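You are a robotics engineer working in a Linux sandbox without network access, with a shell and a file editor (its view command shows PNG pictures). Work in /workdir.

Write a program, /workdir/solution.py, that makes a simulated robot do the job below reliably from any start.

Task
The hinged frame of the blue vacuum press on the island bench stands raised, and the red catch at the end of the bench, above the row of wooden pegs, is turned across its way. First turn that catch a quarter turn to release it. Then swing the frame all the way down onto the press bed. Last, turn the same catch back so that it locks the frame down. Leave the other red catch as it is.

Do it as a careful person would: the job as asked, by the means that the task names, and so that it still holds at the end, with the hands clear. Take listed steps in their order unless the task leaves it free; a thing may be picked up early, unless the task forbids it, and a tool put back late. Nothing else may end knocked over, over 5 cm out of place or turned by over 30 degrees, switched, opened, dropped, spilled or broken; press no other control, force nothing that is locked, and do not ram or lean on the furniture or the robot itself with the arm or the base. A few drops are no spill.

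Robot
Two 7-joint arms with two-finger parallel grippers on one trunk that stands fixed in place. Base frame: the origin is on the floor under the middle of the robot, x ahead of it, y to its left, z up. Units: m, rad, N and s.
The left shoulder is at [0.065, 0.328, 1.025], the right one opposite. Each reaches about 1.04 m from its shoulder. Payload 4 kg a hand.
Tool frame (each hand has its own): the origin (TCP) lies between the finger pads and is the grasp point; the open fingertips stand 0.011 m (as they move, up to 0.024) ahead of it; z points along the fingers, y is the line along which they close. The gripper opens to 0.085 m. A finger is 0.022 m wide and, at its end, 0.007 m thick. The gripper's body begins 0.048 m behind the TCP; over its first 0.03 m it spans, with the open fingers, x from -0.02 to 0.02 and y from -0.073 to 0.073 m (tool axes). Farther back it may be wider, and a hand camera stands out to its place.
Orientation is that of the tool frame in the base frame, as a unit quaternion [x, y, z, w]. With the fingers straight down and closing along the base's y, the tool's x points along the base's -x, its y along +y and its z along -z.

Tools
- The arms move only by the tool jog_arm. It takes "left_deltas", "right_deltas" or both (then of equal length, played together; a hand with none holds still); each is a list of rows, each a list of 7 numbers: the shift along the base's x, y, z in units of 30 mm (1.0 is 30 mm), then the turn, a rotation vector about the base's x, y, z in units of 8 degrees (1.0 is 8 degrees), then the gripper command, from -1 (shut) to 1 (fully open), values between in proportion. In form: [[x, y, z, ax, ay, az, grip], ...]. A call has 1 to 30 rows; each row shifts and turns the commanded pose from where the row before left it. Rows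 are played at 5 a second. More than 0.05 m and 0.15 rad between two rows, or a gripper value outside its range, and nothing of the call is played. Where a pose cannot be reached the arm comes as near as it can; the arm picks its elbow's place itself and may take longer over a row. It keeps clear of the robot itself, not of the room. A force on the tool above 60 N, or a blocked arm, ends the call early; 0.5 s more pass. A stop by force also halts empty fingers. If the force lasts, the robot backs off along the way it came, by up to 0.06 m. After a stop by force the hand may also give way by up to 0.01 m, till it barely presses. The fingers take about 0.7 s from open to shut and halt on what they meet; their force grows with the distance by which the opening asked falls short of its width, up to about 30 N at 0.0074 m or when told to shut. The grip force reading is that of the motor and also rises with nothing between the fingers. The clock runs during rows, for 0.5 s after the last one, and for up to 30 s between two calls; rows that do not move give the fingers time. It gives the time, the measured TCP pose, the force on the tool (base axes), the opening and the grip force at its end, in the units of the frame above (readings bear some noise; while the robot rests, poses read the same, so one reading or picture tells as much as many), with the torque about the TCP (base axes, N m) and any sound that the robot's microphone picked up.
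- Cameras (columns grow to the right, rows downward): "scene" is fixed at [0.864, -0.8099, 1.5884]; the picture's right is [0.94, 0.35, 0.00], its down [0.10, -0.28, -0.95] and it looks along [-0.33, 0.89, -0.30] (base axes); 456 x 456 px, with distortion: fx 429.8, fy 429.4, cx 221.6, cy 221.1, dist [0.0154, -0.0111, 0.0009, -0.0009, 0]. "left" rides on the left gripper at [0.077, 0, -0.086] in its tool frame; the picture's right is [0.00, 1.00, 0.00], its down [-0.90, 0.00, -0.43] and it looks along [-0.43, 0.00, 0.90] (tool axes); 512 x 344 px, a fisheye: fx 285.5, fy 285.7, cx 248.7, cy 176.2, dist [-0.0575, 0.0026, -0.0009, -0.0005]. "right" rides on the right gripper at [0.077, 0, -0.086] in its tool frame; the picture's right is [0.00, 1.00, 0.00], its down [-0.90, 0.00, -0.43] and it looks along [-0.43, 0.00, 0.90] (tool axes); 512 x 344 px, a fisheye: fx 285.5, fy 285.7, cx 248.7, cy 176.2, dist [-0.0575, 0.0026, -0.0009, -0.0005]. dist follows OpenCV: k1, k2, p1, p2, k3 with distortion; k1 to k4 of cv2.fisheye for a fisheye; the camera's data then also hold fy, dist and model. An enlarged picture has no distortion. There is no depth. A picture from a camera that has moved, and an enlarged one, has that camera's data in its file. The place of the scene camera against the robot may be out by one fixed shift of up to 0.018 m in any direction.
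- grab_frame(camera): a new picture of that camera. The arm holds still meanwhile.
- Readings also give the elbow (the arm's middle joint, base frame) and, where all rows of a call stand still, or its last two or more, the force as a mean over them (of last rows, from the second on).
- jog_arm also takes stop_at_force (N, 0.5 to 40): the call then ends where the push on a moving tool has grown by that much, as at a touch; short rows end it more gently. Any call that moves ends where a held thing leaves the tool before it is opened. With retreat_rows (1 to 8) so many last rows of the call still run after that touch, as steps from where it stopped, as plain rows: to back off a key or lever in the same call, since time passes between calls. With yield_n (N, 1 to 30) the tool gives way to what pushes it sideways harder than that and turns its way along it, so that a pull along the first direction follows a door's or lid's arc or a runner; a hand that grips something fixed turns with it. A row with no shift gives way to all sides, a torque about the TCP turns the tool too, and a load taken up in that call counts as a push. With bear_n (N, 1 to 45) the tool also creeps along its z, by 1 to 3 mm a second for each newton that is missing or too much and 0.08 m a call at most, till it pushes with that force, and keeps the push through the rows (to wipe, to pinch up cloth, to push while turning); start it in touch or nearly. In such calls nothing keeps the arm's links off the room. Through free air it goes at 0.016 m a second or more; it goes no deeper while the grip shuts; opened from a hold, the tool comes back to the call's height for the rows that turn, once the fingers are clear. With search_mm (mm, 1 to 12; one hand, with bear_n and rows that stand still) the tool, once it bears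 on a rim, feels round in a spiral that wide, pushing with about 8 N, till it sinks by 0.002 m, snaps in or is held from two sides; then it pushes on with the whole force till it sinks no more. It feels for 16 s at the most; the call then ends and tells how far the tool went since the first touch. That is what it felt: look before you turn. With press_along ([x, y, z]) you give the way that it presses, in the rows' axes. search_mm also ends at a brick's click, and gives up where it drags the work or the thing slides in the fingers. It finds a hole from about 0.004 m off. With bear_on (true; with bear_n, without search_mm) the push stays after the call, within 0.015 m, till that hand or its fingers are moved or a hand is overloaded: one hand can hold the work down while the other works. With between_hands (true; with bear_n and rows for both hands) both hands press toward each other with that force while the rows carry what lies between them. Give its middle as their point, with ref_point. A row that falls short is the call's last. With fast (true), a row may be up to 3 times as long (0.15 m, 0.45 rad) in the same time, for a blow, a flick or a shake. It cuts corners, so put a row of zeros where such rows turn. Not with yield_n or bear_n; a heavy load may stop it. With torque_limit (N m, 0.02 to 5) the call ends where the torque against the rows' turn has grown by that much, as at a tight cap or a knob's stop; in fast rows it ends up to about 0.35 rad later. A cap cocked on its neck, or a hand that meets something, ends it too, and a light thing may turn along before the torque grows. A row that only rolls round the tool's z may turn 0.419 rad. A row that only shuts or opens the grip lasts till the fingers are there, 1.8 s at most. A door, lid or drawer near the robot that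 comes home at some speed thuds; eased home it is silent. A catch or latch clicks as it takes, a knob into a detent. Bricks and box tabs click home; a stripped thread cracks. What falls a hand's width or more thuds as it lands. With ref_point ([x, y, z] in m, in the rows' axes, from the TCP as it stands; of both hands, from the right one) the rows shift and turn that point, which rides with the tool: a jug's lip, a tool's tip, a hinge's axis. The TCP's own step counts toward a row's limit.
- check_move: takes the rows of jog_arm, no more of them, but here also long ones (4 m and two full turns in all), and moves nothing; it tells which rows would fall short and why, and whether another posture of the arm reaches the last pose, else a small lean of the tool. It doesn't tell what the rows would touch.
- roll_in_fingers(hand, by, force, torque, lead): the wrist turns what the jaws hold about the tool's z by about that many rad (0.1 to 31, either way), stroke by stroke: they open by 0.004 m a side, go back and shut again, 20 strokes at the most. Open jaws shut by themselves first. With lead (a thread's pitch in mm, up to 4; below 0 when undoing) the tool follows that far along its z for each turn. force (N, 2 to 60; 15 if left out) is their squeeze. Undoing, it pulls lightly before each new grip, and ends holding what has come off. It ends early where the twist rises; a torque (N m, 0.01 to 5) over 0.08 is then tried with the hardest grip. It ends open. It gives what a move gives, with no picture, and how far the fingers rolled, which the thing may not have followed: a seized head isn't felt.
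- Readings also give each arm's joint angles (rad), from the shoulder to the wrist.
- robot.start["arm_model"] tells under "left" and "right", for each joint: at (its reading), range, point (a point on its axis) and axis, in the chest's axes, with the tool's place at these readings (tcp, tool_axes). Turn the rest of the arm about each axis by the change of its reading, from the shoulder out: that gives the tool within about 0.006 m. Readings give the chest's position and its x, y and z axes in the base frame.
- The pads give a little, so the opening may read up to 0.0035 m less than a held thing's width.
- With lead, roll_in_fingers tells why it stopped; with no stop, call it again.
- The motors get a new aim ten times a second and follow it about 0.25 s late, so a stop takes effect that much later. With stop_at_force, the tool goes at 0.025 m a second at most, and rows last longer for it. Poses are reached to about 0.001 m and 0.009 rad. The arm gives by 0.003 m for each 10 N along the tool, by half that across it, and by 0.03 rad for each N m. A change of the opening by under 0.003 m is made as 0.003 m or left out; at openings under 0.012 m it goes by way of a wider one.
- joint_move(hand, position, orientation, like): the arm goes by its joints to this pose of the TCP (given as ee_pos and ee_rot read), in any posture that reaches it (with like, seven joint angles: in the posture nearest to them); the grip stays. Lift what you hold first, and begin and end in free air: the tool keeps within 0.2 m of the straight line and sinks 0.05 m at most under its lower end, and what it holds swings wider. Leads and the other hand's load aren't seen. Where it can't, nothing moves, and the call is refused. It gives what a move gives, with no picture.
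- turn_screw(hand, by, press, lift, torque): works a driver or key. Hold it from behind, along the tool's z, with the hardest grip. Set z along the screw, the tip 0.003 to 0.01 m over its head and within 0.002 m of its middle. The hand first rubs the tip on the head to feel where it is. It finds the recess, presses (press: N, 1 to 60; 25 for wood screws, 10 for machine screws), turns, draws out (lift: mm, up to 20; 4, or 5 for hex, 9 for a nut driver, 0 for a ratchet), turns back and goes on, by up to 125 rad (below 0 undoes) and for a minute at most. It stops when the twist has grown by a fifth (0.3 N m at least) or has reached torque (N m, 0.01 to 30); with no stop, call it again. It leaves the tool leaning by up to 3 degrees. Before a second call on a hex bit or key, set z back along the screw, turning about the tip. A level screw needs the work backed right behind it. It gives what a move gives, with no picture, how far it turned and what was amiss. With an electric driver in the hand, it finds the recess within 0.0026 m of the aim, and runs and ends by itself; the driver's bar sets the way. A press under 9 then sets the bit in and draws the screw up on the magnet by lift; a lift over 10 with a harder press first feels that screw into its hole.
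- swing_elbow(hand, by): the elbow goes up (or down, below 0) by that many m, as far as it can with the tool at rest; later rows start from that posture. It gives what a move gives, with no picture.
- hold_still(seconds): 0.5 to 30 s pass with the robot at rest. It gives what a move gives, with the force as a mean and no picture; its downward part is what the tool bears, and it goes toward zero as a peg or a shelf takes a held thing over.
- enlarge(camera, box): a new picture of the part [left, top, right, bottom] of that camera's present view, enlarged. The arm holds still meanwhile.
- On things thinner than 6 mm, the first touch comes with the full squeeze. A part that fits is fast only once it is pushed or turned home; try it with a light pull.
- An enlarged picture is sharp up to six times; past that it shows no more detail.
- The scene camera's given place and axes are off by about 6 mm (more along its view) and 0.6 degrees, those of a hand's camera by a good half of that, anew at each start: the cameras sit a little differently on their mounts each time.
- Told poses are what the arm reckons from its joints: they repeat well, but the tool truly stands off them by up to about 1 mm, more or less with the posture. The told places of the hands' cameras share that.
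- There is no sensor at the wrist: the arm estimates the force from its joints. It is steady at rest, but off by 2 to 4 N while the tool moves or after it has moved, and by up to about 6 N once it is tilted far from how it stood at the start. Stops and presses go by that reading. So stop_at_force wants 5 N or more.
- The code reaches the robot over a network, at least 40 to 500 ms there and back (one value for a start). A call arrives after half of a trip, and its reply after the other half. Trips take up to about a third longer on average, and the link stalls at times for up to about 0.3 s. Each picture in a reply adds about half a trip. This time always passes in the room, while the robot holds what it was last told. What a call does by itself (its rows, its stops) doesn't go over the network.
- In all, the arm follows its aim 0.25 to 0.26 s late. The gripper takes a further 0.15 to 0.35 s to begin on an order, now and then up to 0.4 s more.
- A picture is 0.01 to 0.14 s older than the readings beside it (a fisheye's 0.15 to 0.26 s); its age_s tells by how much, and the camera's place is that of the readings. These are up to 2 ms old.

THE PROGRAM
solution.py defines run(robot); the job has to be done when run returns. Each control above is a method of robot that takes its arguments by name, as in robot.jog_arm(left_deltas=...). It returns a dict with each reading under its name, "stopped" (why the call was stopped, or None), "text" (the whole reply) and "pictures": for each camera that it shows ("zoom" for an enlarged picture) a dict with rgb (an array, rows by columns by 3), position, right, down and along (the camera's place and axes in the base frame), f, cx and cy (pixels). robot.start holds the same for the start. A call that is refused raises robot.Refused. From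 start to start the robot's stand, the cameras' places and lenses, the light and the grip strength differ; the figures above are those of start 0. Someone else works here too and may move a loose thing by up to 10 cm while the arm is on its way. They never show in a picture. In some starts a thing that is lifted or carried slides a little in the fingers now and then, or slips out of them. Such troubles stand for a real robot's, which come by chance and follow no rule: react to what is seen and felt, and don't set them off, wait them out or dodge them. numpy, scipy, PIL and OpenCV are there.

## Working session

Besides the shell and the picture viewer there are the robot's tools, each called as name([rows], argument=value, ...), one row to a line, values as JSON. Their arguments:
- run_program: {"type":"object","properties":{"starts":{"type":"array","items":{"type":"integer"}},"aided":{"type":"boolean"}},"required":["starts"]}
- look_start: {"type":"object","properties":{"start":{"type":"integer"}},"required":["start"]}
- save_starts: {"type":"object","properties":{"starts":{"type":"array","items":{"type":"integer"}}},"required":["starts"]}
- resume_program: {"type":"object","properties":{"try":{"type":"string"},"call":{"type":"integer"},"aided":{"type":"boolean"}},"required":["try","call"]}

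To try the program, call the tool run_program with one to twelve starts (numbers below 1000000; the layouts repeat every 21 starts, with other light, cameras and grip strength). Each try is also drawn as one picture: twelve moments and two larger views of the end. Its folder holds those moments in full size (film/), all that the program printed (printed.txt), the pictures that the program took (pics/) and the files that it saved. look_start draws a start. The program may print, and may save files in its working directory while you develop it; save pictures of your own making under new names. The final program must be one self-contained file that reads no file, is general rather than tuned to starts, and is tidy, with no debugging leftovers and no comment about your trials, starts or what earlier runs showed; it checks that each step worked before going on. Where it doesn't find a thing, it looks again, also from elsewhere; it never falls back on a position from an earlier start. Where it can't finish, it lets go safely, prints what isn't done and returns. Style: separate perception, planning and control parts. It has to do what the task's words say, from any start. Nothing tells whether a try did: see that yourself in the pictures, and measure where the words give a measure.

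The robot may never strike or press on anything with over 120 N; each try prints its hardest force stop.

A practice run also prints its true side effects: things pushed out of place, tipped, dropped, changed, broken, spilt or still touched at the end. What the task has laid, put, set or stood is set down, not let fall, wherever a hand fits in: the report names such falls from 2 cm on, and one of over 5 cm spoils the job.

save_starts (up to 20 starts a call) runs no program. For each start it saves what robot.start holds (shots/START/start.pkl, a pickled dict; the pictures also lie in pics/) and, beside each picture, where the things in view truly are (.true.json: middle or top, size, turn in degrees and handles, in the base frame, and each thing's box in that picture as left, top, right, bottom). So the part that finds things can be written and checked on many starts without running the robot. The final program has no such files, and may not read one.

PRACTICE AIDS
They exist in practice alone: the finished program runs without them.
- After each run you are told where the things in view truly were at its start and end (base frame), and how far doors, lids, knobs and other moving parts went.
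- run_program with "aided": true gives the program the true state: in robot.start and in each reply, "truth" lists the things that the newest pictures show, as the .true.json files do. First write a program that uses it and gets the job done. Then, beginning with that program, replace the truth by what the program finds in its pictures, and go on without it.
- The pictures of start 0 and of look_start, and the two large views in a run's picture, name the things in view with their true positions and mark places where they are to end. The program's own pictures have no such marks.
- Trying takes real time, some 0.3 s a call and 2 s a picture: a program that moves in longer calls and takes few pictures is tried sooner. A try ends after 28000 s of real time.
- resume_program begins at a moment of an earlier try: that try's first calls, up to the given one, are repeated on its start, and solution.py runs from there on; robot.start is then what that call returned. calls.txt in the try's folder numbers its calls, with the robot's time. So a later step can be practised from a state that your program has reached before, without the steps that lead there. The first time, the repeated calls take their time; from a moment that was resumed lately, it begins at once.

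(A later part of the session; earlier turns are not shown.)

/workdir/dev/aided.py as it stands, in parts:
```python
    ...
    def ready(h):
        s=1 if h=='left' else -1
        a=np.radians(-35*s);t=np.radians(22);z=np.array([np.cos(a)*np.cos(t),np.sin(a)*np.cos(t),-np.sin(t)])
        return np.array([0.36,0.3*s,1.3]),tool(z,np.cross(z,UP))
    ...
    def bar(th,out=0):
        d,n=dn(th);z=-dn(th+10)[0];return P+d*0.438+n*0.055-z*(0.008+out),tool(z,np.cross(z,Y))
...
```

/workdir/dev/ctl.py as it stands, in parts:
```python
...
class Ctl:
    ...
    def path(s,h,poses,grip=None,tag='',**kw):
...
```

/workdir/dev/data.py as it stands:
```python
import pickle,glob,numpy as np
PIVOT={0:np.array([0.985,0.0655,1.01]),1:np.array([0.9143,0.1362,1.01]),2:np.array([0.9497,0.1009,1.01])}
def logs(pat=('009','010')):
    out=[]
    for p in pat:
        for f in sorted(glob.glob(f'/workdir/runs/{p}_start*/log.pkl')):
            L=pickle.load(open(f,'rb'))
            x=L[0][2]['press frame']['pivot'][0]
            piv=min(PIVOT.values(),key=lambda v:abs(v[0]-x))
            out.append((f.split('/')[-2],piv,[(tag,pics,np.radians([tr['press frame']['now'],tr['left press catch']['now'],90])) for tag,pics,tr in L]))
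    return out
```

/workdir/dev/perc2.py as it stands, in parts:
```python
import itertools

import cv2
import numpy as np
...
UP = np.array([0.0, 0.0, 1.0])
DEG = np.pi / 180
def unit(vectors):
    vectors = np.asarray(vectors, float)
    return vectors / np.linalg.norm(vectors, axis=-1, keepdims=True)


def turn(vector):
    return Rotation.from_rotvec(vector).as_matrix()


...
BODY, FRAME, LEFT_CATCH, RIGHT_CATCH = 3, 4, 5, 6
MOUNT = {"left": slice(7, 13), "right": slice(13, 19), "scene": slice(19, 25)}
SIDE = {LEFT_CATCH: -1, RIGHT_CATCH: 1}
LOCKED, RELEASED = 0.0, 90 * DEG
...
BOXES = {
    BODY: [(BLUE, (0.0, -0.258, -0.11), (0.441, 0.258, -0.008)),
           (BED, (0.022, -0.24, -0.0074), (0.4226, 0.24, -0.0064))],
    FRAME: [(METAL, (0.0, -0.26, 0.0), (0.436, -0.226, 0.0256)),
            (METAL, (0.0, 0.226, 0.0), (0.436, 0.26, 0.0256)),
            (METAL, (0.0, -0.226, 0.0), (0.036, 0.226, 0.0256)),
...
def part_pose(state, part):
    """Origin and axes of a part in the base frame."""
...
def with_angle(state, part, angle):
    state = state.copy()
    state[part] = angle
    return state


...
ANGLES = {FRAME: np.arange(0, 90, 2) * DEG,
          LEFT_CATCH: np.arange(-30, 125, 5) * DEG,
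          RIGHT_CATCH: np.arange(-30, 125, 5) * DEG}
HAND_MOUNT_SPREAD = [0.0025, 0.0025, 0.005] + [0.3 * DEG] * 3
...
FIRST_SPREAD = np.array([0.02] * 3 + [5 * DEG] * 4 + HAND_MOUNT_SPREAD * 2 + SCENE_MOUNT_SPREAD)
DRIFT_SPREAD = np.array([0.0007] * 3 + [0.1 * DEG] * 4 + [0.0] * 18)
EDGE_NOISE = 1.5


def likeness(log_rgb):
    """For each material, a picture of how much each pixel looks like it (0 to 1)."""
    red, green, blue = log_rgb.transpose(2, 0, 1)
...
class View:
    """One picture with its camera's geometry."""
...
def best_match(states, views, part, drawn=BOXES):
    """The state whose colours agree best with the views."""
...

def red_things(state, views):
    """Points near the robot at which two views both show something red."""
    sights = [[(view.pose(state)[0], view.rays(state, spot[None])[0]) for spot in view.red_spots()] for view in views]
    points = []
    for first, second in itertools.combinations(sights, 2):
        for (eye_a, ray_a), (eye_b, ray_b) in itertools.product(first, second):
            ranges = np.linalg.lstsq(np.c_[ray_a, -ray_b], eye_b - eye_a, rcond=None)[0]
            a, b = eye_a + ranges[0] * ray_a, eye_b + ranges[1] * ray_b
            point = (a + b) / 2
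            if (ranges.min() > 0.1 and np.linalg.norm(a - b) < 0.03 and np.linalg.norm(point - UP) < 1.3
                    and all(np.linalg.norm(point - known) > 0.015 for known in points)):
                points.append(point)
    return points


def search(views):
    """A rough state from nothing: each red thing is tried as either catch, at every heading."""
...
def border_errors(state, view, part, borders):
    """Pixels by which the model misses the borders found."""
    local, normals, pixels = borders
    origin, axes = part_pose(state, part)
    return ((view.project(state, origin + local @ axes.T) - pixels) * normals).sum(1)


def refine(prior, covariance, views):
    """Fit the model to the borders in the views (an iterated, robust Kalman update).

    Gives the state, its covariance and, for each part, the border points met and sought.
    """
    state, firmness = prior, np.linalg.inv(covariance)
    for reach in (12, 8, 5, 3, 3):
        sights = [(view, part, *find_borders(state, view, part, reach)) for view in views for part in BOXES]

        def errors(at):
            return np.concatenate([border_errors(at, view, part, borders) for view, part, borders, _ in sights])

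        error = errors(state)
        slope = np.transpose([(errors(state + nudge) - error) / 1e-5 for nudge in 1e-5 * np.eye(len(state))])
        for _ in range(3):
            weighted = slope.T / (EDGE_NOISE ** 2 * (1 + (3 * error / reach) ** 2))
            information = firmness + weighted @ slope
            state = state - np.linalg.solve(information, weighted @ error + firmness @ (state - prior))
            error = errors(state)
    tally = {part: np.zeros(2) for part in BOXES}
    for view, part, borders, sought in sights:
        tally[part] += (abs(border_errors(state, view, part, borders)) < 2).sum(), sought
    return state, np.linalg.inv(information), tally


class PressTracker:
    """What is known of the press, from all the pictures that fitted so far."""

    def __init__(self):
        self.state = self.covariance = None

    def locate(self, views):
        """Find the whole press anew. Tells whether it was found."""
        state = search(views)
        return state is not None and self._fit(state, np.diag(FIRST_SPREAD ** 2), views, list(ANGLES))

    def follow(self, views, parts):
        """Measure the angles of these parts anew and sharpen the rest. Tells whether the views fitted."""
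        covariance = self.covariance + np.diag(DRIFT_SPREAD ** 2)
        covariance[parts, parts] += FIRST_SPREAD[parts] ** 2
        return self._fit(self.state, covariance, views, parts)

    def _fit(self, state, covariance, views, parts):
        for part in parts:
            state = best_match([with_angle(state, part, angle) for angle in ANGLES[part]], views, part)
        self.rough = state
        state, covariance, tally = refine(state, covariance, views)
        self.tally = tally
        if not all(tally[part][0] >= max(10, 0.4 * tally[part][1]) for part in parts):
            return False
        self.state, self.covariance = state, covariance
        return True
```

```bash
cd /workdir && for r in runs/009_start* runs/010_start*; do echo $r; grep -A4 -E '^arc right' $r/printed.txt | sed -e 's/ q \[[^]]*\]//' | cut -c1-250 | head -4; done
```

```text
runs/009_start3
arc right 103.8 None [0.6728, -0.2461, 1.0914] F [1.6, 0.7, 1.6] T [0.1, 0.35, 0.21] o 0.0089 []
home right 109.2 None [0.67, -0.2489, 1.0656] F [2.0, 2.9, 13.3] T [0.37, 0.31, -0.23] o 0.0089 []
jaw right 111.3 None [0.67, -0.2489, 1.0657] F [-3.3, 0.8, -1.0] T [-0.02, -0.04, -0.05] o 0.0283 []
out right 112.8 None [0.6118, -0.3069, 1.0677] F [-0.9, 0.4, -1.4] T [-0.01, -0.05, 0.16] o 0.0283 []
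runs/009_start4
arc right 100.8 None [0.6012, -0.1772, 1.0902] F [-1.5, -4.4, 5.7] T [0.18, 0.74, 0.13] o 0.0088 []
home right 106.3 stopped in row 23 (right hand): the force on the tool changed by as much as was asked; the commanded pose now lies on the row's line, as far along as the tool got [0.5986, -0.18, 1.0657] F [0.5, -3.9, 4.9] T [0.06, 0.71, -0.02] o 0.0
jaw right 107.7 None [0.5989, -0.1788, 1.0652] F [-1.4, -1.4, 3.0] T [-0.18, 0.48, -0.21] o 0.0283 []
out right 109.2 None [0.5424, -0.2348, 1.0806] F [0.5, -1.8, 3.9] T [-0.2, 0.72, 0.01] o 0.0283 []
runs/009_start5
arc right 98.3 None [0.6371, -0.2111, 1.0906] F [-1.5, 4.1, 1.2] T [0.18, -0.12, -0.29] o 0.0088 []
home right 103.7 stopped in row 23 (right hand): the force on the tool changed by as much as was asked; the commanded pose now lies on the row's line, as far along as the tool got [0.6345, -0.2139, 1.0654] F [0.1, 3.8, 2.1] T [0.19, 0.17, -0.08] o 0.
jaw right 105.1 None [0.6345, -0.2155, 1.0654] F [0.4, 1.5, 0.8] T [-0.03, -0.03, -0.21] o 0.0283 []
out right 106.5 None [0.5784, -0.2695, 1.0806] F [0.2, 1.9, 0.4] T [0.01, -0.19, -0.36] o 0.0283 []
runs/010_start10
arc right 97.5 None [0.6011, -0.177, 1.0914] F [-2.6, -1.1, 0.2] T [0.58, 0.1, 0.41] o 0.0088 []
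home right 102.7 None [0.5983, -0.1795, 1.0652] F [-4.4, -0.5, 14.2] T [0.53, 0.28, -0.32] o 0.0088 []
jaw right 104.9 None [0.5982, -0.1794, 1.0652] F [-0.6, 0.4, -2.3] T [-0.02, -0.15, -0.03] o 0.0286 []
out right 106.3 None [0.5429, -0.2351, 1.0701] F [-1.0, -1.1, -1.4] T [0.16, -0.19, -0.06] o 0.0286 []
runs/010_start11
arc right 99.6 None [0.6376, -0.2122, 1.0914] F [1.1, -5.4, 0.2] T [0.45, 0.14, 0.25] o 0.0088 []
home right 104.8 None [0.6345, -0.2151, 1.0651] F [1.6, -4.3, 12.3] T [0.61, 0.33, -0.18] o 0.0088 []
jaw right 107.2 None [0.6345, -0.2151, 1.0651] F [0.1, -1.3, -1.8] T [0.16, 0.08, 0.08] o 0.0284 []
out right 108.9 None [0.5783, -0.2682, 1.0706] F [0.5, -1.6, -1.8] T [0.22, 0.09, 0.21] o 0.0284 []
runs/010_start6
arc right 102.7 None [0.6725, -0.247, 1.09] F [1.4, -0.7, 2.5] T [0.4, 0.27, 0.32] o 0.0089 []
home right 108.2 stopped in row 23 (right hand): the force on the tool changed by as much as was asked; the commanded pose now lies on the row's line, as far along as the tool got [0.6699, -0.2496, 1.0659] F [3.0, -0.4, 2.8] T [0.19, 0.31, 0.45] o 0.
jaw right 109.7 None [0.6698, -0.2496, 1.0664] F [2.3, -0.8, 1.3] T [-0.02, 0.12, 0.6] o 0.0284 []
out right 111.2 None [0.6136, -0.3047, 1.0796] F [1.3, -0.4, 0.6] T [0.3, -0.01, 0.45] o 0.0284 []
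runs/010_start7
arc right 103.8 None [0.6016, -0.177, 1.0918] F [-4.0, 2.3, 8.0] T [-0.36, 0.89, -0.68] o 0.0087 []
home right 109.1 None [0.5986, -0.1797, 1.0653] F [-2.7, 3.1, 21.5] T [-0.5, 1.0, -0.99] o 0.0087 []
jaw right 111.0 None [0.5986, -0.1798, 1.0652] F [-1.5, 4.6, 5.2] T [-0.78, 0.73, -0.58] o 0.0284 []
out right 112.5 None [0.5427, -0.2353, 1.0703] F [-1.1, 4.3, 3.8] T [-0.55, 0.69, -0.67] o 0.0284 []
runs/010_start8
arc right 102.3 None [0.6373, -0.2116, 1.0897] F [-1.4, 0.5, 1.6] T [0.46, 0.2, -0.43] o 0.0088 []
home right 107.8 stopped in row 23 (right hand): the force on the tool changed by as much as was asked; the commanded pose now lies on the row's line, as far along as the tool got [0.6346, -0.2143, 1.0655] F [-2.1, 0.6, 2.8] T [0.22, 0.39, -0.54] o 0
jaw right 109.2 None [0.6349, -0.2149, 1.0653] F [-1.9, 0.9, -0.3] T [0.12, 0.09, -0.4] o 0.0284 []
out right 110.7 None [0.5781, -0.2712, 1.08] F [-2.3, 0.5, -1.9] T [0.31, -0.08, -0.2] o 0.0284 []
runs/010_start9
arc right 119.4 None [0.6718, -0.2465, 1.0918] F [-4.5, -0.3, 3.8] T [-0.22, 0.03, -0.04] o 0.0088 []
home right 125.0 None [0.6689, -0.2495, 1.0646] F [-5.8, 2.0, 18.4] T [-0.27, 0.25, -0.39] o 0.0092 []
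jaw right 127.6 None [0.6688, -0.2495, 1.0646] F [-0.4, 0.6, 3.7] T [-0.71, 0.13, -0.08] o 0.0284 []
out right 129.4 None [0.6151, -0.3056, 1.0709] F [1.0, -0.2, 1.8] T [-0.49, 0.09, 0.1] o 0.0284 []
```

```bash
cd /workdir && python3 - <<'EOF'
s=open('dev/perc2.py').read()
head='''"""Release the catch of a vacuum press, swing its frame down and lock it with that catch.

A box model of the press is fitted to the pictures of all three cameras. From the angles
seen, the planner picks the next step; the arms carry it out under force limits, and the
press is looked at again before anything else is done.
"""
import itertools
from contextlib import contextmanager
from dataclasses import dataclass
'''
s=s.replace('import itertools\n',head,1)
s=s[:s.index('class PressTracker:')]
s=s.replace('''LEFT_CATCH: np.arange(-30, 125, 5) * DEG,
          RIGHT_CATCH: np.arange(-30, 125, 5) * DEG}''','''LEFT_CATCH: np.arange(-15, 110, 5) * DEG,
          RIGHT_CATCH: np.arange(-15, 110, 5) * DEG}''')
s=s.replace('''def red_things(state, views):''','''def scan_angles(state, views, parts):
    """The state with each of these parts at the angle that looks most like the views."""
    for part in parts:
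        state = best_match([with_angle(state, part, angle) for angle in ANGLES[part]], views, part)
    return state


def red_things(state, views):''')
s+='''class PressTracker:
    """What is known of the press, from all the pictures that fitted so far."""

    def __init__(self):
        self.state = self.covariance = None

    def locate(self, views):
        """Find the whole press anew. Tells whether it was found."""
        guess = search(views)
        if guess is None:
            return False
        covariance = np.diag(FIRST_SPREAD ** 2)
        guess = refine(scan_angles(guess, views, ANGLES), covariance, views)[0]
        return self._fit(guess, covariance, views, ANGLES)

    def follow(self, views, parts):
        """Measure the angles of these parts anew and sharpen the rest. Tells whether they were seen."""
        if self.state is None:
            return False
        covariance = self.covariance + np.diag(DRIFT_SPREAD ** 2)
        covariance[parts, parts] += FIRST_SPREAD[parts] ** 2
        return self._fit(self.state, covariance, views, parts)

    def _fit(self, guess, covariance, views, parts):
        fits = [refine(state, covariance, views) for state in (guess, scan_angles(guess, views, parts))]
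        fits = [fit for fit in fits if all(fit.met[part] >= max(10, 0.4 * fit.sought[part]) for part in parts)]
        if fits:
            self.state, self.covariance, _, _ = max(fits, key=lambda fit: sum(fit.met.values()))
        return bool(fits)


# --------------------------------------------------------------------------------------
# Planning
#
# A pose is the tool's position and the matrix of its axes.
# --------------------------------------------------------------------------------------

HAND_ON = {-1: "left", 1: "right"}
CATCH_TOLERANCE = 5 * DEG
DOWN_TOLERANCE = 1 * DEG
HANDOVER = 32 * DEG                     # the handle takes over from the side rail here
OVER_THE_CATCH = (8 * DEG, 50 * DEG)    # between these angles the frame leaves no room for a hand

# Places to look from: ahead, sideways and up, then the tool's angles inward and downward.
LOOKOUTS = ((0.36, 0.30, 1.30, 35 * DEG, 22 * DEG),
            (0.32, 0.30, 1.40, 20 * DEG, 25 * DEG),
            (0.30, 0.38, 1.35, 45 * DEG, 10 * DEG),
            (0.30, 0.28, 1.35, 0 * DEG, 30 * DEG))
ELBOW_UP = [0.2, -0.6, 0.3, 1.9, -0.4, 1.0, 0.7]


class Trouble(Exception):
    """Something did not go as planned."""


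def tool_axes(pointing, camera_side):
    z = unit(pointing)
    y = unit(np.cross(z, camera_side))
    return np.c_[np.cross(y, z), y, z]


def lookout_pose(hand, lookout):
    ahead, sideways, up, inward, downward = lookout
    sign = 1 if hand == "left" else -1
    pointing = turn(-sign * inward * UP) @ [np.cos(downward), 0, -np.sin(downward)]
    return np.array([ahead, sign * sideways, up]), tool_axes(pointing, UP)


@dataclass
class Grip:
    """How a hand takes hold of a part, in that part's own axes."""

    name: str
    hand: str
    part: int
    point: tuple
    axes: np.ndarray
    opening: float
    thickness: float
    stand_off: float

    def pose(self, state, angle):
        origin, axes = part_pose(with_angle(state, self.part, angle), self.part)
        return origin + axes @ self.point, axes @ self.axes

    def clear_pose(self, state, angle):
        position, axes = self.pose(state, angle)
        return position - self.stand_off * axes[:, 2], axes

    def swing(self, state, start, end, step):
        """The poses by which the held part goes from one angle to another."""
        return [self.pose(state, angle) for angle in np.linspace(start, end, 2 + int(abs(end - start) / step))]


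def catch_grips(catch):
    """From above, by the wing."""
    return [Grip("catch", HAND_ON[SIDE[catch]], catch, (0, 0, 0.062), tool_axes(-UP, (way, 0, 0)),
                 opening=0.05, thickness=0.010, stand_off=0.06) for way in (1, -1)]


def rail_grips(side):
    """From the side, by a rail: the handle of a raised frame is too far away."""
    return [Grip("rail", HAND_ON[side], FRAME, (radius, side * 0.256, 0.011), tool_axes((-0.1, -side, 0), (-1, 0, 0)),
                 opening=0.085, thickness=0.029, stand_off=0.07) for radius in (0.33, 0.28, 0.38)]


def handle_grips(side):
    """From the front and a little above, by the handle's bar."""
    pointings = [-np.array([np.cos(lean), 0, np.sin(lean)]) for lean in (10 * DEG, 20 * DEG)]
    return [Grip("handle", HAND_ON[side], FRAME, (0.438, 0, 0.055) - 0.008 * pointing, tool_axes(pointing, (0, side, 0)),
                 opening=0.028, thickness=0.009, stand_off=0.08) for pointing in pointings]


def route(grip, state, goal, viewpoints=()):
    """The whole way of one step, coarsely, for checking that it is in reach."""
    start = state[grip.part]
    return [*(grip.clear_pose(state, angle) for angle in (*viewpoints, start)), *grip.swing(state, start, goal, 8 * DEG),
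            grip.clear_pose(state, goal), lookout_pose(grip.hand, LOOKOUTS[0])]


def catch_across(state):
    """The catch that is turned across the frame's way."""
    catch = min(SIDE, key=lambda part: state[part])
    if state[catch] > (LOCKED + RELEASED) / 2:
        raise Trouble("neither catch is turned across the frame's way")
    return catch


def is_down(state):
    return abs(state[FRAME]) < DOWN_TOLERANCE


def is_at(state, catch, angle):
    return abs(state[catch] - angle) < CATCH_TOLERANCE


def next_step(state, catch, seated):
    """What to do next, or None when the job is done. `seated`: the frame was felt to meet the bed."""
    if is_down(state) and is_at(state, catch, LOCKED):
        return None
    if is_down(state) and seated:
        return "lock"
    if is_at(state, catch, RELEASED):
        return "lower" if state[FRAME] > HANDOVER + 5 * DEG else "seat"
    if OVER_THE_CATCH[0] < state[FRAME] < OVER_THE_CATCH[1]:
        raise Trouble("the catch is not released and the frame hangs over it")
    return "release"


def steps_left(state, catch):
    steps = ["releasing the catch", "swinging the frame down", "locking the frame"]
    if catch is None:
        return steps
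    return steps[2 if is_down(state) else 1 if is_at(state, catch, RELEASED) else 0:]


# --------------------------------------------------------------------------------------
# Control
# --------------------------------------------------------------------------------------

ROW_SHIFT, ROW_TURN = 0.025, 0.1
ROWS_PER_CALL = 30
FULL_OPENING = 0.085
TOUCH_FORCE, SEAT_FORCE, SWING_FORCE, CATCH_TORQUE = 10, 15, 25, 1.0
MOST_STEPS = 12


class Arm:
    def __init__(self, robot, hand):
        self.robot, self.hand = robot, hand
        self.reading = robot.start
        self.jaws = 1.0
        self.lookout = None
        self.at_work = False

    def pose(self):
        return (np.array(self.reading[f"{self.hand}_ee_pos"]),
                Rotation.from_quat(self.reading[f"{self.hand}_ee_rot"]).as_matrix())

    def opening(self):
        return self.reading[f"{self.hand}_opening"]

    def reaches(self, path):
        rows = self._rows([self.pose(), *path], np.inf, np.inf)
        return "fall short" not in self.robot.check_move(**{f"{self.hand}_deltas": rows})["text"]

    def set_jaws(self, opening):
        self.jaws = 2 * opening / FULL_OPENING - 1
        self._jog([[0.0] * 6 + [self.jaws]] * 2)

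    def follow(self, path, **limits):
        """Play a path that begins where the hand is. Tells whether a force or a limit ended it."""
        self.at_work, self.lookout = True, None
        rows = self._rows(path, ROW_SHIFT, ROW_TURN)
        for first in range(0, len(rows), ROWS_PER_CALL):
            self._jog(rows[first:first + ROWS_PER_CALL], **limits)
            if self.reading["stopped"]:
                return True
            if "out of reach" in self.reading["text"]:
                raise Trouble(f"the {self.hand} arm fell short")
        return False

    def move_to(self, pose, **limits):
        if self.follow([self.pose(), pose], **limits):
            raise Trouble(f"the {self.hand} hand met something on its way")

    def back_off(self, distance):
        position, axes = self.pose()
        self.move_to((position - distance * axes[:, 2], axes))

    def park(self, lookout):
        """Go to a lookout: straight away from the press, then by the joints into a known posture."""
        if lookout == self.lookout:
            return
        position, axes = lookout_pose(self.hand, lookout)
        if self.at_work:
            self.move_to((position, axes))
        self.reading = self.robot.joint_move(hand=self.hand, position=position.tolist(), like=ELBOW_UP,
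                                             orientation=Rotation.from_matrix(axes).as_quat().tolist())
        if self.reading["stopped"]:
            raise Trouble(f"the {self.hand} arm was stopped on its way to a lookout")
        self.at_work, self.lookout = False, lookout

    def _rows(self, path, most_shift, most_turn):
        rows = []
        for (position, axes), (next_position, next_axes) in zip(path, path[1:]):
            shift, twist = next_position - position, Rotation.from_matrix(next_axes @ axes.T).as_rotvec()
            count = 1 + int(max(np.linalg.norm(shift) / most_shift, np.linalg.norm(twist) / most_turn))
            rows += [np.r_[shift / count / 0.03, twist / count / (8 * DEG), self.jaws].tolist()] * count
        return rows

    def _jog(self, rows, **limits):
        self.reading = self.robot.jog_arm(**{f"{self.hand}_deltas": rows}, **limits)


class Job:
    def __init__(self, robot):
        self.robot = robot
        self.arms = {hand: Arm(robot, hand) for hand in HAND_ON.values()}
        self.press = PressTracker()
        self.catch = None
        self.seated = False

    @property
    def state(self):
        return self.press.state

    def do(self):
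        self.survey([FRAME])
        self.catch = catch_across(self.state)
        steps = {"release": self.release, "lower": self.lower, "seat": self.seat, "lock": self.lock}
        for taken in itertools.count():
            step = next_step(self.state, self.catch, self.seated)
            if step is None:
                return
            if taken == MOST_STEPS:
                raise Trouble("too many steps failed")
            try:
                steps[step]()
            except Trouble as trouble:
                print(f"Step '{step}' failed: {trouble}.")
            self.survey([FRAME, self.catch])

    def release(self):
        self.turn_catch(RELEASED)

    def lower(self):
        """Bring the frame by its rail down to where the other hand reaches the handle."""
        grip, arm = self.choose(rail_grips(SIDE[self.catch]), HANDOVER)
        self.inspect(grip, self.state[FRAME], MOUNT)
        with self.holding(grip):
            if arm.follow(grip.swing(self.state, self.state[FRAME], HANDOVER, 1.1 * DEG), stop_at_force=SWING_FORCE):
                raise Trouble("the frame resisted")

    def seat(self):
        """Bring the frame down by its handle, the last bit slowly, until it bears on the bed."""
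        grip, arm = self.choose(handle_grips(-SIDE[self.catch]), 0.0)
        self.inspect(grip, self.state[FRAME], MOUNT)
        start, slow = self.state[FRAME], min(self.state[FRAME], 3 * DEG)
        with self.holding(grip):
            if arm.follow(grip.swing(self.state, start, slow, 1.1 * DEG), stop_at_force=SWING_FORCE):
                raise Trouble("the frame resisted")
            bears = arm.follow(grip.swing(self.state, slow, -3 * DEG, 0.21 * DEG), stop_at_force=SEAT_FORCE)
            height = arm.pose()[0][2] - grip.pose(self.state, 0.0)[0][2]
            self.seated = bears and abs(height) < 0.007
            if not self.seated:
                raise Trouble("the frame was not felt to meet the bed")

    def lock(self):
        self.seated = False
        self.turn_catch(LOCKED)

    def turn_catch(self, goal):
        """Look at the catch from two sides, turn it lightly onto its stop and see that it is there."""
        grip, arm = self.choose(catch_grips(self.catch), goal, viewpoints=[goal])
        self.inspect(grip, goal, [grip.hand])
        self.inspect(grip, self.state[self.catch], [grip.hand])
        start = self.state[self.catch]
        end = goal + np.copysign(0.5 * DEG, goal - start)
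        with self.holding(grip):
            arm.follow(grip.swing(self.state, start, end, 3.3 * DEG), torque_limit=CATCH_TORQUE)
        self.look_at(grip, [grip.hand])
        if not is_at(self.state, self.catch, goal):
            raise Trouble("the catch did not turn all the way")

    def choose(self, grips, goal, viewpoints=()):
        """The first grip whose whole way is in reach, and its arm with the jaws made ready."""
        for grip in grips:
            arm = self.arms[grip.hand]
            arm.park(LOOKOUTS[0])
            if arm.reaches(route(grip, self.state, goal, viewpoints)):
                arm.set_jaws(grip.opening)
                return grip, arm
        raise Trouble(f"the {grips[0].name} is out of reach")

    @contextmanager
    def holding(self, grip):
        """Take hold of a part; whatever happens then, let go of it and back off."""
        arm, angle = self.arms[grip.hand], self.state[grip.part]
        arm.move_to(grip.clear_pose(self.state, angle))
        try:
            arm.move_to(grip.pose(self.state, angle), stop_at_force=TOUCH_FORCE)
            arm.set_jaws(0.0)
            self.check_hold(grip)
            yield
            self.check_hold(grip)
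        finally:
            arm.set_jaws(grip.opening)
            arm.back_off(grip.stand_off)

    def check_hold(self, grip):
        if abs(self.arms[grip.hand].opening() - grip.thickness) > 0.004:
            raise Trouble(f"the jaws are not on the {grip.name}")

    def inspect(self, grip, angle, cameras):
        self.arms[grip.hand].move_to(grip.clear_pose(self.state, angle))
        self.look_at(grip, cameras)

    def look_at(self, grip, cameras):
        if not self.press.follow(self.take_views(cameras), [grip.part]):
            raise Trouble(f"the {grip.name} is not seen where it was")

    def survey(self, parts):
        """Draw both hands back and measure the press, from other places too if need be."""
        for lookout in LOOKOUTS:
            for arm in self.arms.values():
                arm.park(lookout)
            views = self.take_views(MOUNT)
            if self.press.follow(views, parts) or self.press.locate(views):
                return
        raise Trouble("the press was not found")

    def take_views(self, cameras):
        self.robot.hold_still(seconds=0.5)
        return [View(camera, self.robot.grab_frame(camera=camera)["pictures"][camera]) for camera in cameras]


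def run(robot):
    job = Job(robot)
    try:
        job.do()
    except (Trouble, robot.Refused) as trouble:
        print(f"Stopped: {trouble}. Not done or not confirmed: {', '.join(steps_left(job.state, job.catch))}.")
    else:
        print("Done: the frame is down and locked by its catch.")
'''
s=s.replace('''    tally = {part: np.zeros(2) for part in BOXES}
    for view, part, borders, sought in sights:
        tally[part] += (abs(border_errors(state, view, part, borders)) < 2).sum(), sought
    return state, np.linalg.inv(information), tally
''','''    fit = Fit(state, np.linalg.inv(information), Counter(), Counter())
    for view, part, borders, sought in sights:
        fit.met[part] += (abs(border_errors(state, view, part, borders)) < 2).sum()
        fit.sought[part] += sought
    return fit
''')
s=s.replace('''    """Fit the model to the borders in the views (an iterated, robust Kalman update).

    Gives the state, its covariance and, for each part, the border points met and sought.
    """
''','''    """Fit the model to the borders in the views (an iterated, robust Kalman update)."""
''')
s=s.replace('''EDGE_NOISE = 1.5
''','''EDGE_NOISE = 1.5

# A fitted state, and for each part how many border points it meets of those sought.
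Fit = namedtuple("Fit", "state covariance met sought")
''')
s=s.replace('import itertools\n','import itertools\nfrom collections import Counter, namedtuple\n',1)
s=s.replace("covariance, views)[0]\n","covariance, views).state\n")
open('dev/final.py','w').write(s)
EOF
cat > dev/t2.py <<'EOF'
import sys,time,importlib; sys.path.insert(0,'/workdir/dev')
import numpy as np
pc=importlib.import_module(sys.argv[1])
from data import logs
np.set_printoptions(precision=1,suppress=True,linewidth=200,sign=' ')
PARTS={'survey':None,'hover90':[5],'hover0':[5],'released':[5],'prerail':[4],'half':[4,5],'prebar':[4],'closed':[4,5],'closed90':[5],'locked':[5],'end':[4,5]}
fresh=len(sys.argv)>3
E={};last={}
orig=pc.refine
def spy(*a):
    f=orig(*a);last['f']=last.get('f',[])+[f];return f
pc.refine=spy
for name,piv,seq in logs(sys.argv[2].split(',')):
    T=pc.PressTracker();print(name)
    for tag,pics,ang in seq:
        if tag not in PARTS or (fresh and len(pics)<3): continue
        views=[pc.View(c,p) for c,p in pics.items()]
        t=time.time();last['f']=[]
        if fresh: T=pc.PressTracker()
        ok=T.locate(views) if T.state is None else T.follow(views,PARTS[tag])
        if T.state is None: print('lost',tag,[(f.met,f.sought) for f in last['f']]);continue
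        f=[f for f in last['f'] if f.state is T.state] or last['f'];f=f[-1]
        tru=np.r_[piv,-135*pc.DEG,ang,np.zeros(18)]
        s=T.state;A=pc.part_pose(tru,3)[1]
        ek=(pc.part_pose(s,5)[0]-pc.part_pose(tru,5)[0])@A*1e3
        def fp(s,l): o,a=pc.part_pose(s,4);return o+a@l
        Af=pc.part_pose(tru,4)[1]
        er=(fp(s,[.33,-.256,.01])-fp(tru,[.33,-.256,.01]))@Af*1e3;eb=(fp(s,[.438,0,.055])-fp(tru,[.438,0,.055]))@Af*1e3
        ea=np.degrees(s[3:7]-tru[3:7])
        E.setdefault(tag,[]).append(np.r_[ek,er,eb,ea,min(f.met[p]/f.sought[p] for p in PARTS[tag] or [4,5,6])])
        print(f'  {tag:9s}','ok' if ok else 'FAIL',f'{time.time()-t:.1f}s','K',ek,'rail',er,'bar',eb,'ang',ea,' '.join(f'{f.met[p]}/{f.sought[p]}' for p in pc.BOXES))
np.set_printoptions(precision=2)
for tag,e in E.items():
    e=np.array(e);print(f'{tag:9s} mean',e.mean(0),'\n          max ',abs(e).max(0)[:-1],'min share',e[:,-1].min().round(2))
EOF
python3 dev/t2.py final 009,010 > tmp/t2.txt & python3 dev/t2.py final 009,010 fresh > tmp/t2f.txt; wait; grep -E 'FAIL|lost' tmp/t2.txt tmp/t2f.txt; tail -22 tmp/t2.txt; tail -10 tmp/t2f.txt
```

```text
tmp/t2f.txt:lost closed [(Counter({5: np.int64(15), 4: np.int64(9), 6: np.int64(8), 3: np.int64(0)}), Counter({4: 46, 5: 45, 6: 14, 3: 2})), (Counter({5: np.int64(17), 4: np.int64(11), 6: np.int64(1), 3: np.int64(0)}), Counter({4: 45, 5: 37, 3: 14, 6: 1})), (Counter({5: np.int64(21), 6: np.int64(14), 4: np.int64(13), 3: np.int64(0)}), Counter({4: 41, 5: 41, 6: 32, 3: 0}))]
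tmp/t2f.txt:lost end [(Counter({5: np.int64(16), 6: np.int64(16), 4: np.int64(8), 3: np.int64(0)}), Counter({4: 58, 5: 33, 6: 29, 3: 0})), (Counter({5: np.int64(16), 4: np.int64(10), 6: np.int64(2), 3: np.int64(0)}), Counter({4: 37, 5: 27, 3: 19, 6: 2})), (Counter({6: np.int64(18), 5: np.int64(14), 4: np.int64(11), 3: np.int64(0)}), Counter({4: 40, 5: 35, 6: 20, 3: 19}))]
tmp/t2f.txt:lost closed [(Counter({6: np.int64(39), 4: np.int64(12), 3: np.int64(0), 5: np.int64(0)}), Counter({4: 169, 6: 61, 5: 25, 3: 0})), (Counter({6: np.int64(40), 4: np.int64(11), 3: np.int64(0), 5: np.int64(0)}), Counter({4: 169, 6: 55, 5: 13, 3: 0})), (Counter({6: np.int64(46), 4: np.int64(13), 3: np.int64(0), 5: np.int64(0)}), Counter({4: 171, 6: 71, 5: 36, 3: 0}))]
tmp/t2f.txt:lost end [(Counter({6: np.int64(44), 3: np.int64(0), 4: np.int64(0), 5: np.int64(0)}), Counter({3: 247, 6: 68, 5: 35, 4: 12})), (Counter({6: np.int64(44), 3: np.int64(0), 4: np.int64(0), 5: np.int64(0)}), Counter({3: 246, 6: 68, 5: 35, 4: 13})), (Counter({6: np.int64(48), 4: np.int64(12), 3: np.int64(0), 5: np.int64(0)}), Counter({4: 173, 6: 72, 5: 36, 3: 0}))]
tmp/t2f.txt:lost closed [(Counter({5: np.int64(61), 4: np.int64(6), 3: np.int64(0), 6: np.int64(0)}), Counter({3: 174, 5: 79, 4: 47, 6: 26})), (Counter({5: np.int64(59), 4: np.int64(8), 3: np.int64(0), 6: np.int64(0)}), Counter({3: 174, 5: 79, 4: 51, 6: 26})), (Counter({5: np.int64(60), 4: np.int64(5), 3: np.int64(0), 6: np.int64(0)}), Counter({3: 175, 5: 79, 4: 47, 6: 26}))]
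tmp/t2f.txt:lost end [(Counter({6: np.int64(41), 4: np.int64(9), 3: np.int64(0), 5: np.int64(0)}), Counter({6: 67, 4: 60, 5: 37, 3: 0})), (Counter({6: np.int64(59), 4: np.int64(8), 3: np.int64(0), 5: np.int64(0)}), Counter({4: 86, 6: 81, 5: 28, 3: 0})), (Counter({6: np.int64(51), 4: np.int64(12), 3: np.int64(0), 5: np.int64(0)}), Counter({4: 73, 6: 72, 5: 37, 3: 0}))]
tmp/t2f.txt:lost closed [(Counter({5: np.int64(59), 3: np.int64(4), 4: np.int64(2), 6: np.int64(0)}), Counter({3: 196, 5: 74, 4: 52, 6: 34})), (Counter({5: np.int64(54), 4: np.int64(4), 3: np.int64(3), 6: np.int64(0)}), Counter({3: 197, 5: 74, 4: 53, 6: 36})), (Counter({5: np.int64(52), 4: np.int64(10), 3: np.int64(2), 6: np.int64(0)}), Counter({3: 203, 4: 126, 5: 76, 6: 37}))]
tmp/t2f.txt:lost end [(Counter({5: np.int64(62), 3: np.int64(4), 4: np.int64(3), 6: np.int64(0)}), Counter({3: 198, 5: 74, 4: 48, 6: 36})), (Counter({5: np.int64(62), 3: np.int64(4), 4: np.int64(3), 6: np.int64(0)}), Counter({3: 199, 5: 74, 4: 50, 6: 36})), (Counter({5: np.int64(60), 4: np.int64(6), 3: np.int64(3), 6: np.int64(0)}), Counter({3: 215, 4: 84, 5: 74, 6: 34}))]
tmp/t2f.txt:lost closed [(Counter({6: np.int64(12), 3: np.int64(0), 4: np.int64(0), 5: np.int64(0)}), Counter({3: 83, 6: 24, 4: 3, 5: 0})), (Counter({6: np.int64(9), 3: np.int64(0), 4: np.int64(0), 5: np.int64(0)}), Counter({3: 81, 6: 17, 4: 2, 5: 0})), (Counter({6: np.int64(12), 3: np.int64(0), 4: np.int64(0), 5: np.int64(0)}), Counter({3: 79, 6: 20, 4: 3, 5: 0}))]
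tmp/t2f.txt:lost end [(Counter({6: np.int64(14), 3: np.int64(0), 4: np.int64(0), 5: np.int64(0)}), Counter({3: 82, 6: 27, 4: 2, 5: 0})), (Counter({6: np.int64(9), 3: np.int64(0), 4: np.int64(0), 5: np.int64(0)}), Counter({3: 77, 6: 14, 4: 2, 5: 0})), (Counter({6: np.int64(10), 3: np.int64(0), 4: np.int64(0), 5: np.int64(0)}), Counter({3: 79, 6: 15, 4: 0, 5: 0}))]
tmp/t2f.txt:lost closed [(Counter({5: np.int64(61), 4: np.int64(6), 3: np.int64(0), 6: np.int64(0)}), Counter({3: 232, 4: 82, 5: 79, 6: 37})), (Counter({5: np.int64(58), 4: np.int64(6), 3: np.int64(0), 6: np.int64(0)}), Counter({3: 229, 4: 83, 5: 75, 6: 42})), (Counter({5: np.int64(64), 4: np.int64(5), 3: np.int64(0), 6: np.int64(0)}), Counter({3: 230, 4: 83, 5: 83, 6: 37}))]
tmp/t2f.txt:lost end [(Counter({5: np.int64(58), 4: np.int64(6), 3: np.int64(0), 6: np.int64(0)}), Counter({3: 207, 4: 87, 5: 77, 6: 37})), (Counter({5: np.int64(61), 4: np.int64(6), 3: np.int64(0), 6: np.int64(0)}), Counter({3: 206, 4: 84, 5: 82, 6: 27})), (Counter({5: np.int64(61), 4: np.int64(7), 3: np.int64(0), 6: np.int64(0)}), Counter({3: 204, 5: 82, 4: 76, 6: 26}))]
tmp/t2f.txt:lost closed [(Counter({4: np.int64(84), 3: np.int64(64), 5: np.int64(14), 6: np.int64(0)}), Counter({4: 368, 3: 88, 5: 87, 6: 21})), (Counter({4: np.int64(85), 3: np.int64(68), 5: np.int64(17), 6: np.int64(0)}), Counter({4: 325, 3: 86, 5: 74, 6: 20})), (Counter({4: np.int64(80), 3: np.int64(70), 5: np.int64(28), 6: np.int64(0)}), Counter({4: 331, 3: 88, 5: 72, 6: 31}))]
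tmp/t2f.txt:lost end [(Counter({6: np.int64(12), 4: np.int64(4), 3: np.int64(0), 5: np.int64(0)}), Counter({3: 170, 6: 59, 4: 45, 5: 36})), (Counter({6: np.int64(11), 4: np.int64(2), 3: np.int64(0), 5: np.int64(0)}), Counter({3: 165, 4: 83, 6: 59, 5: 36})), (Counter({6: np.int64(12), 4: np.int64(4), 3: np.int64(0), 5: np.int64(0)}), Counter({3: 170, 6: 68, 4: 55, 5: 36}))]
tmp/t2f.txt:lost closed [(Counter({5: np.int64(31), 4: np.int64(1), 3: np.int64(0), 6: np.int64(0)}), Counter({3: 220, 4: 94, 5: 75, 6: 35})), (Counter({5: np.int64(32), 4: np.int64(1), 3: np.int64(0), 6: np.int64(0)}), Counter({3: 219, 4: 97, 5: 76, 6: 35})), (Counter({5: np.int64(32), 3: np.int64(0), 4: np.int64(0), 6: np.int64(0)}), Counter({3: 224, 5: 71, 6: 35, 4: 0}))]
tmp/t2f.txt:lost end [(Counter({5: np.int64(61), 4: np.int64(4), 3: np.int64(1), 6: np.int64(0)}), Counter({3: 177, 5: 79, 4: 57, 6: 37})), (Counter({5: np.int64(62), 4: np.int64(6), 3: np.int64(1), 6: np.int64(0)}), Counter({3: 185, 5: 79, 4: 67, 6: 37})), (Counter({5: np.int64(59), 4: np.int64(6), 3: np.int64(2), 6: np.int64(0)}), Counter({3: 174, 5: 79, 4: 56, 6: 37}))]
tmp/t2f.txt:lost closed [(Counter({5: np.int64(64), 4: np.int64(10), 3: np.int64(2), 6: np.int64(0)}), Counter({3: 159, 4: 89, 5: 79, 6: 37})), (Counter({5: np.int64(66), 4: np.int64(3), 3: np.int64(2), 6: np.int64(0)}), Counter({3: 166, 5: 82, 4: 73, 6: 37})), (Counter({5: np.int64(62), 4: np.int64(6), 3: np.int64(2), 6: np.int64(0)}), Counter({4: 144, 3: 138, 5: 82, 6: 36}))]
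tmp/t2f.txt:lost end [(Counter({5: np.int64(57), 4: np.int64(9), 3: np.int64(0), 6: np.int64(0)}), Counter({4: 204, 5: 77, 6: 27, 3: 0})), (Counter({5: np.int64(65), 4: np.int64(9), 3: np.int64(0), 6: np.int64(0)}), Counter({3: 146, 4: 144, 5: 82, 6: 26})), (Counter({5: np.int64(64), 4: np.int64(11), 3: np.int64(0), 6: np.int64(0)}), Counter({4: 152, 3: 141, 5: 82, 6: 26}))]
survey    mean [ 0.8   0.05  0.72  1.08  0.07 -2.48  1.38  0.07 -3.2  -0.01 -0.37  0.63  0.01  0.81] 
          max  [ 3.34  1.73  2.96  4.18  2.17  4.68  4.61  2.13  5.23  0.21  0.67  1.31  2.86] min share 0.7
hover90   mean [ 1.07  0.21  1.16  1.6   0.33 -2.62  1.98  0.33 -3.47 -0.03 -0.39  0.28  0.02  0.96] 
          max  [ 2.88  1.96  3.81  4.81  1.93  4.26  5.23  1.93  5.52  0.14  0.63  0.46  2.85] min share 0.91
hover0    mean [-0.09  0.22  0.56  0.51  0.45 -2.25  0.99  0.44 -3.32 -0.06 -0.45  0.06  0.02  0.9 ] 
          max  [ 0.98  1.06  0.97  1.28  1.21  4.07  1.75  1.19  5.27  0.19  0.65  0.34  2.91] min share 0.86
released  mean [ 0.2   0.09  0.86  0.93  0.27 -2.57  1.4   0.25 -3.67 -0.04 -0.49  0.29  0.03  0.89] 
          max  [ 0.78  1.03  1.57  1.72  1.26  4.02  2.02  1.24  5.35  0.19  0.68  0.69  2.92] min share 0.8
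prerail   mean [ 0.28  0.55 -0.66 -0.36  0.61 -3.03 -0.    0.61 -3.89 -0.01 -0.43  0.25 -0.32  0.84] 
          max  [ 0.75  1.1   2.14  1.73  1.36  4.9   1.21  1.34  6.29  0.11  0.71  0.69  2.11] min share 0.8
half      mean [ 0.69  0.76 -0.65  0.21  0.67 -0.41 -0.01  0.72 -0.15  0.04  0.09  0.19 -0.82  0.84] 
          max  [ 1.21  1.22  1.99  0.83  1.06  1.5   0.92  1.14  1.25  0.13  0.11  0.77  1.92] min share 0.64
prebar    mean [ 0.74 -0.4   0.02  0.64 -0.46 -0.82  0.59 -0.43 -0.9   0.03 -0.08  0.02 -0.83  0.89] 
          max  [ 1.78  0.93  1.01  1.52  1.03  2.    1.56  0.92  1.99  0.14  0.15  0.58  2.22] min share 0.85
closed    mean [ 0.9   0.32  0.32  0.88  0.25  0.13  0.63  0.37  0.07  0.06 -0.03  0.06 -1.03  0.88] 
          max  [ 1.6   0.73  0.98  1.54  0.67  1.27  1.21  0.8   1.38  0.14  0.11  0.82  2.51] min share 0.64
closed90  mean [ 0.41 -0.06  0.31  0.4  -0.09  0.5   0.23 -0.03  0.56  0.03  0.03  0.08 -1.02  0.91] 
          max  [ 0.97  0.99  0.88  0.95  1.04  1.32  1.08  0.96  1.52  0.12  0.11  0.37  2.52] min share 0.8
locked    mean [-0.06  0.16  0.32 -0.08  0.09  0.29 -0.37  0.21  0.28  0.06 -0.    0.15 -1.05  0.98] 
          max  [ 1.03  1.09  1.12  1.06  1.1   1.27  1.36  1.08  1.44  0.15  0.09  0.32  2.57] min share 0.94
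end       mean [ 0.25  0.21  0.37  0.26  0.18 -0.2   0.21  0.24 -0.39  0.03 -0.1   0.5  -1.23  0.91] 
          max  [ 0.77  0.61  0.91  0.77  0.65  1.57  0.87  0.6   2.08  0.11  0.27  1.04  2.9 ] min share 0.75
  prerail   ok 1.3s K [-0.3  1.   1.8] rail [ 1.4  0.8  0.7] bar [ 1.4  0.8  0.8] ang [ 0.1 -0.1  0.2 -0.8] 156/256 143/162 71/83 62/71
  half      ok 1.1s K [-1.3 -0.7  0.4] rail [-1.  -1.3  1.4] bar [-2.2 -1.   2.3] ang [ 0.3  0.1  0.3 -1.2] 178/239 247/293 104/119 30/36
lost closed [(Counter({5: np.int64(64), 4: np.int64(10), 3: np.int64(2), 6: np.int64(0)}), Counter({3: 159, 4: 89, 5: 79, 6: 37})), (Counter({5: np.int64(66), 4: np.int64(3), 3: np.int64(2), 6: np.int64(0)}), Counter({3: 166, 5: 82, 4: 73, 6: 37})), (Counter({5: np.int64(62), 4: np.int64(6), 3: np.int64(2), 6: np.int64(0)}), Counter({4: 144, 3: 138, 5: 82, 6: 36}))]
lost end [(Counter({5: np.int64(57), 4: np.int64(9), 3: np.int64(0), 6: np.int64(0)}), Counter({4: 204, 5: 77, 6: 27, 3: 0})), (Counter({5: np.int64(65), 4: np.int64(9), 3: np.int64(0), 6: np.int64(0)}), Counter({3: 146, 4: 144, 5: 82, 6: 26})), (Counter({5: np.int64(64), 4: np.int64(11), 3: np.int64(0), 6: np.int64(0)}), Counter({4: 152, 3: 141, 5: 82, 6: 26}))]
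survey    mean [ 0.8   0.05  0.72  1.08  0.07 -2.48  1.38  0.07 -3.2  -0.01 -0.37  0.63  0.01  0.81] 
          max  [ 3.34  1.73  2.96  4.18  2.17  4.68  4.61  2.13  5.23  0.21  0.67  1.31  2.86] min share 0.7
prerail   mean [ 0.88 -1.22 -0.34  0.17 -1.25 -2.01  0.29 -1.25 -2.34  0.01 -0.19 -0.18  1.04  0.84] 
          max  [ 4.83  5.58  3.76  5.56  6.55  6.7   5.73  6.48  7.42  0.32  1.    1.05  8.48] min share 0.79
half      mean [ 0.44 -0.69  1.39  1.03 -1.13  1.28  0.18 -0.88  1.87  0.21  0.05 -0.11  1.66  0.86] 
          max  [ 3.77  2.14  3.7   4.92  2.54  2.9   4.14  2.31  3.77  0.3   0.15  0.71  8.6 ] min share 0.82
```

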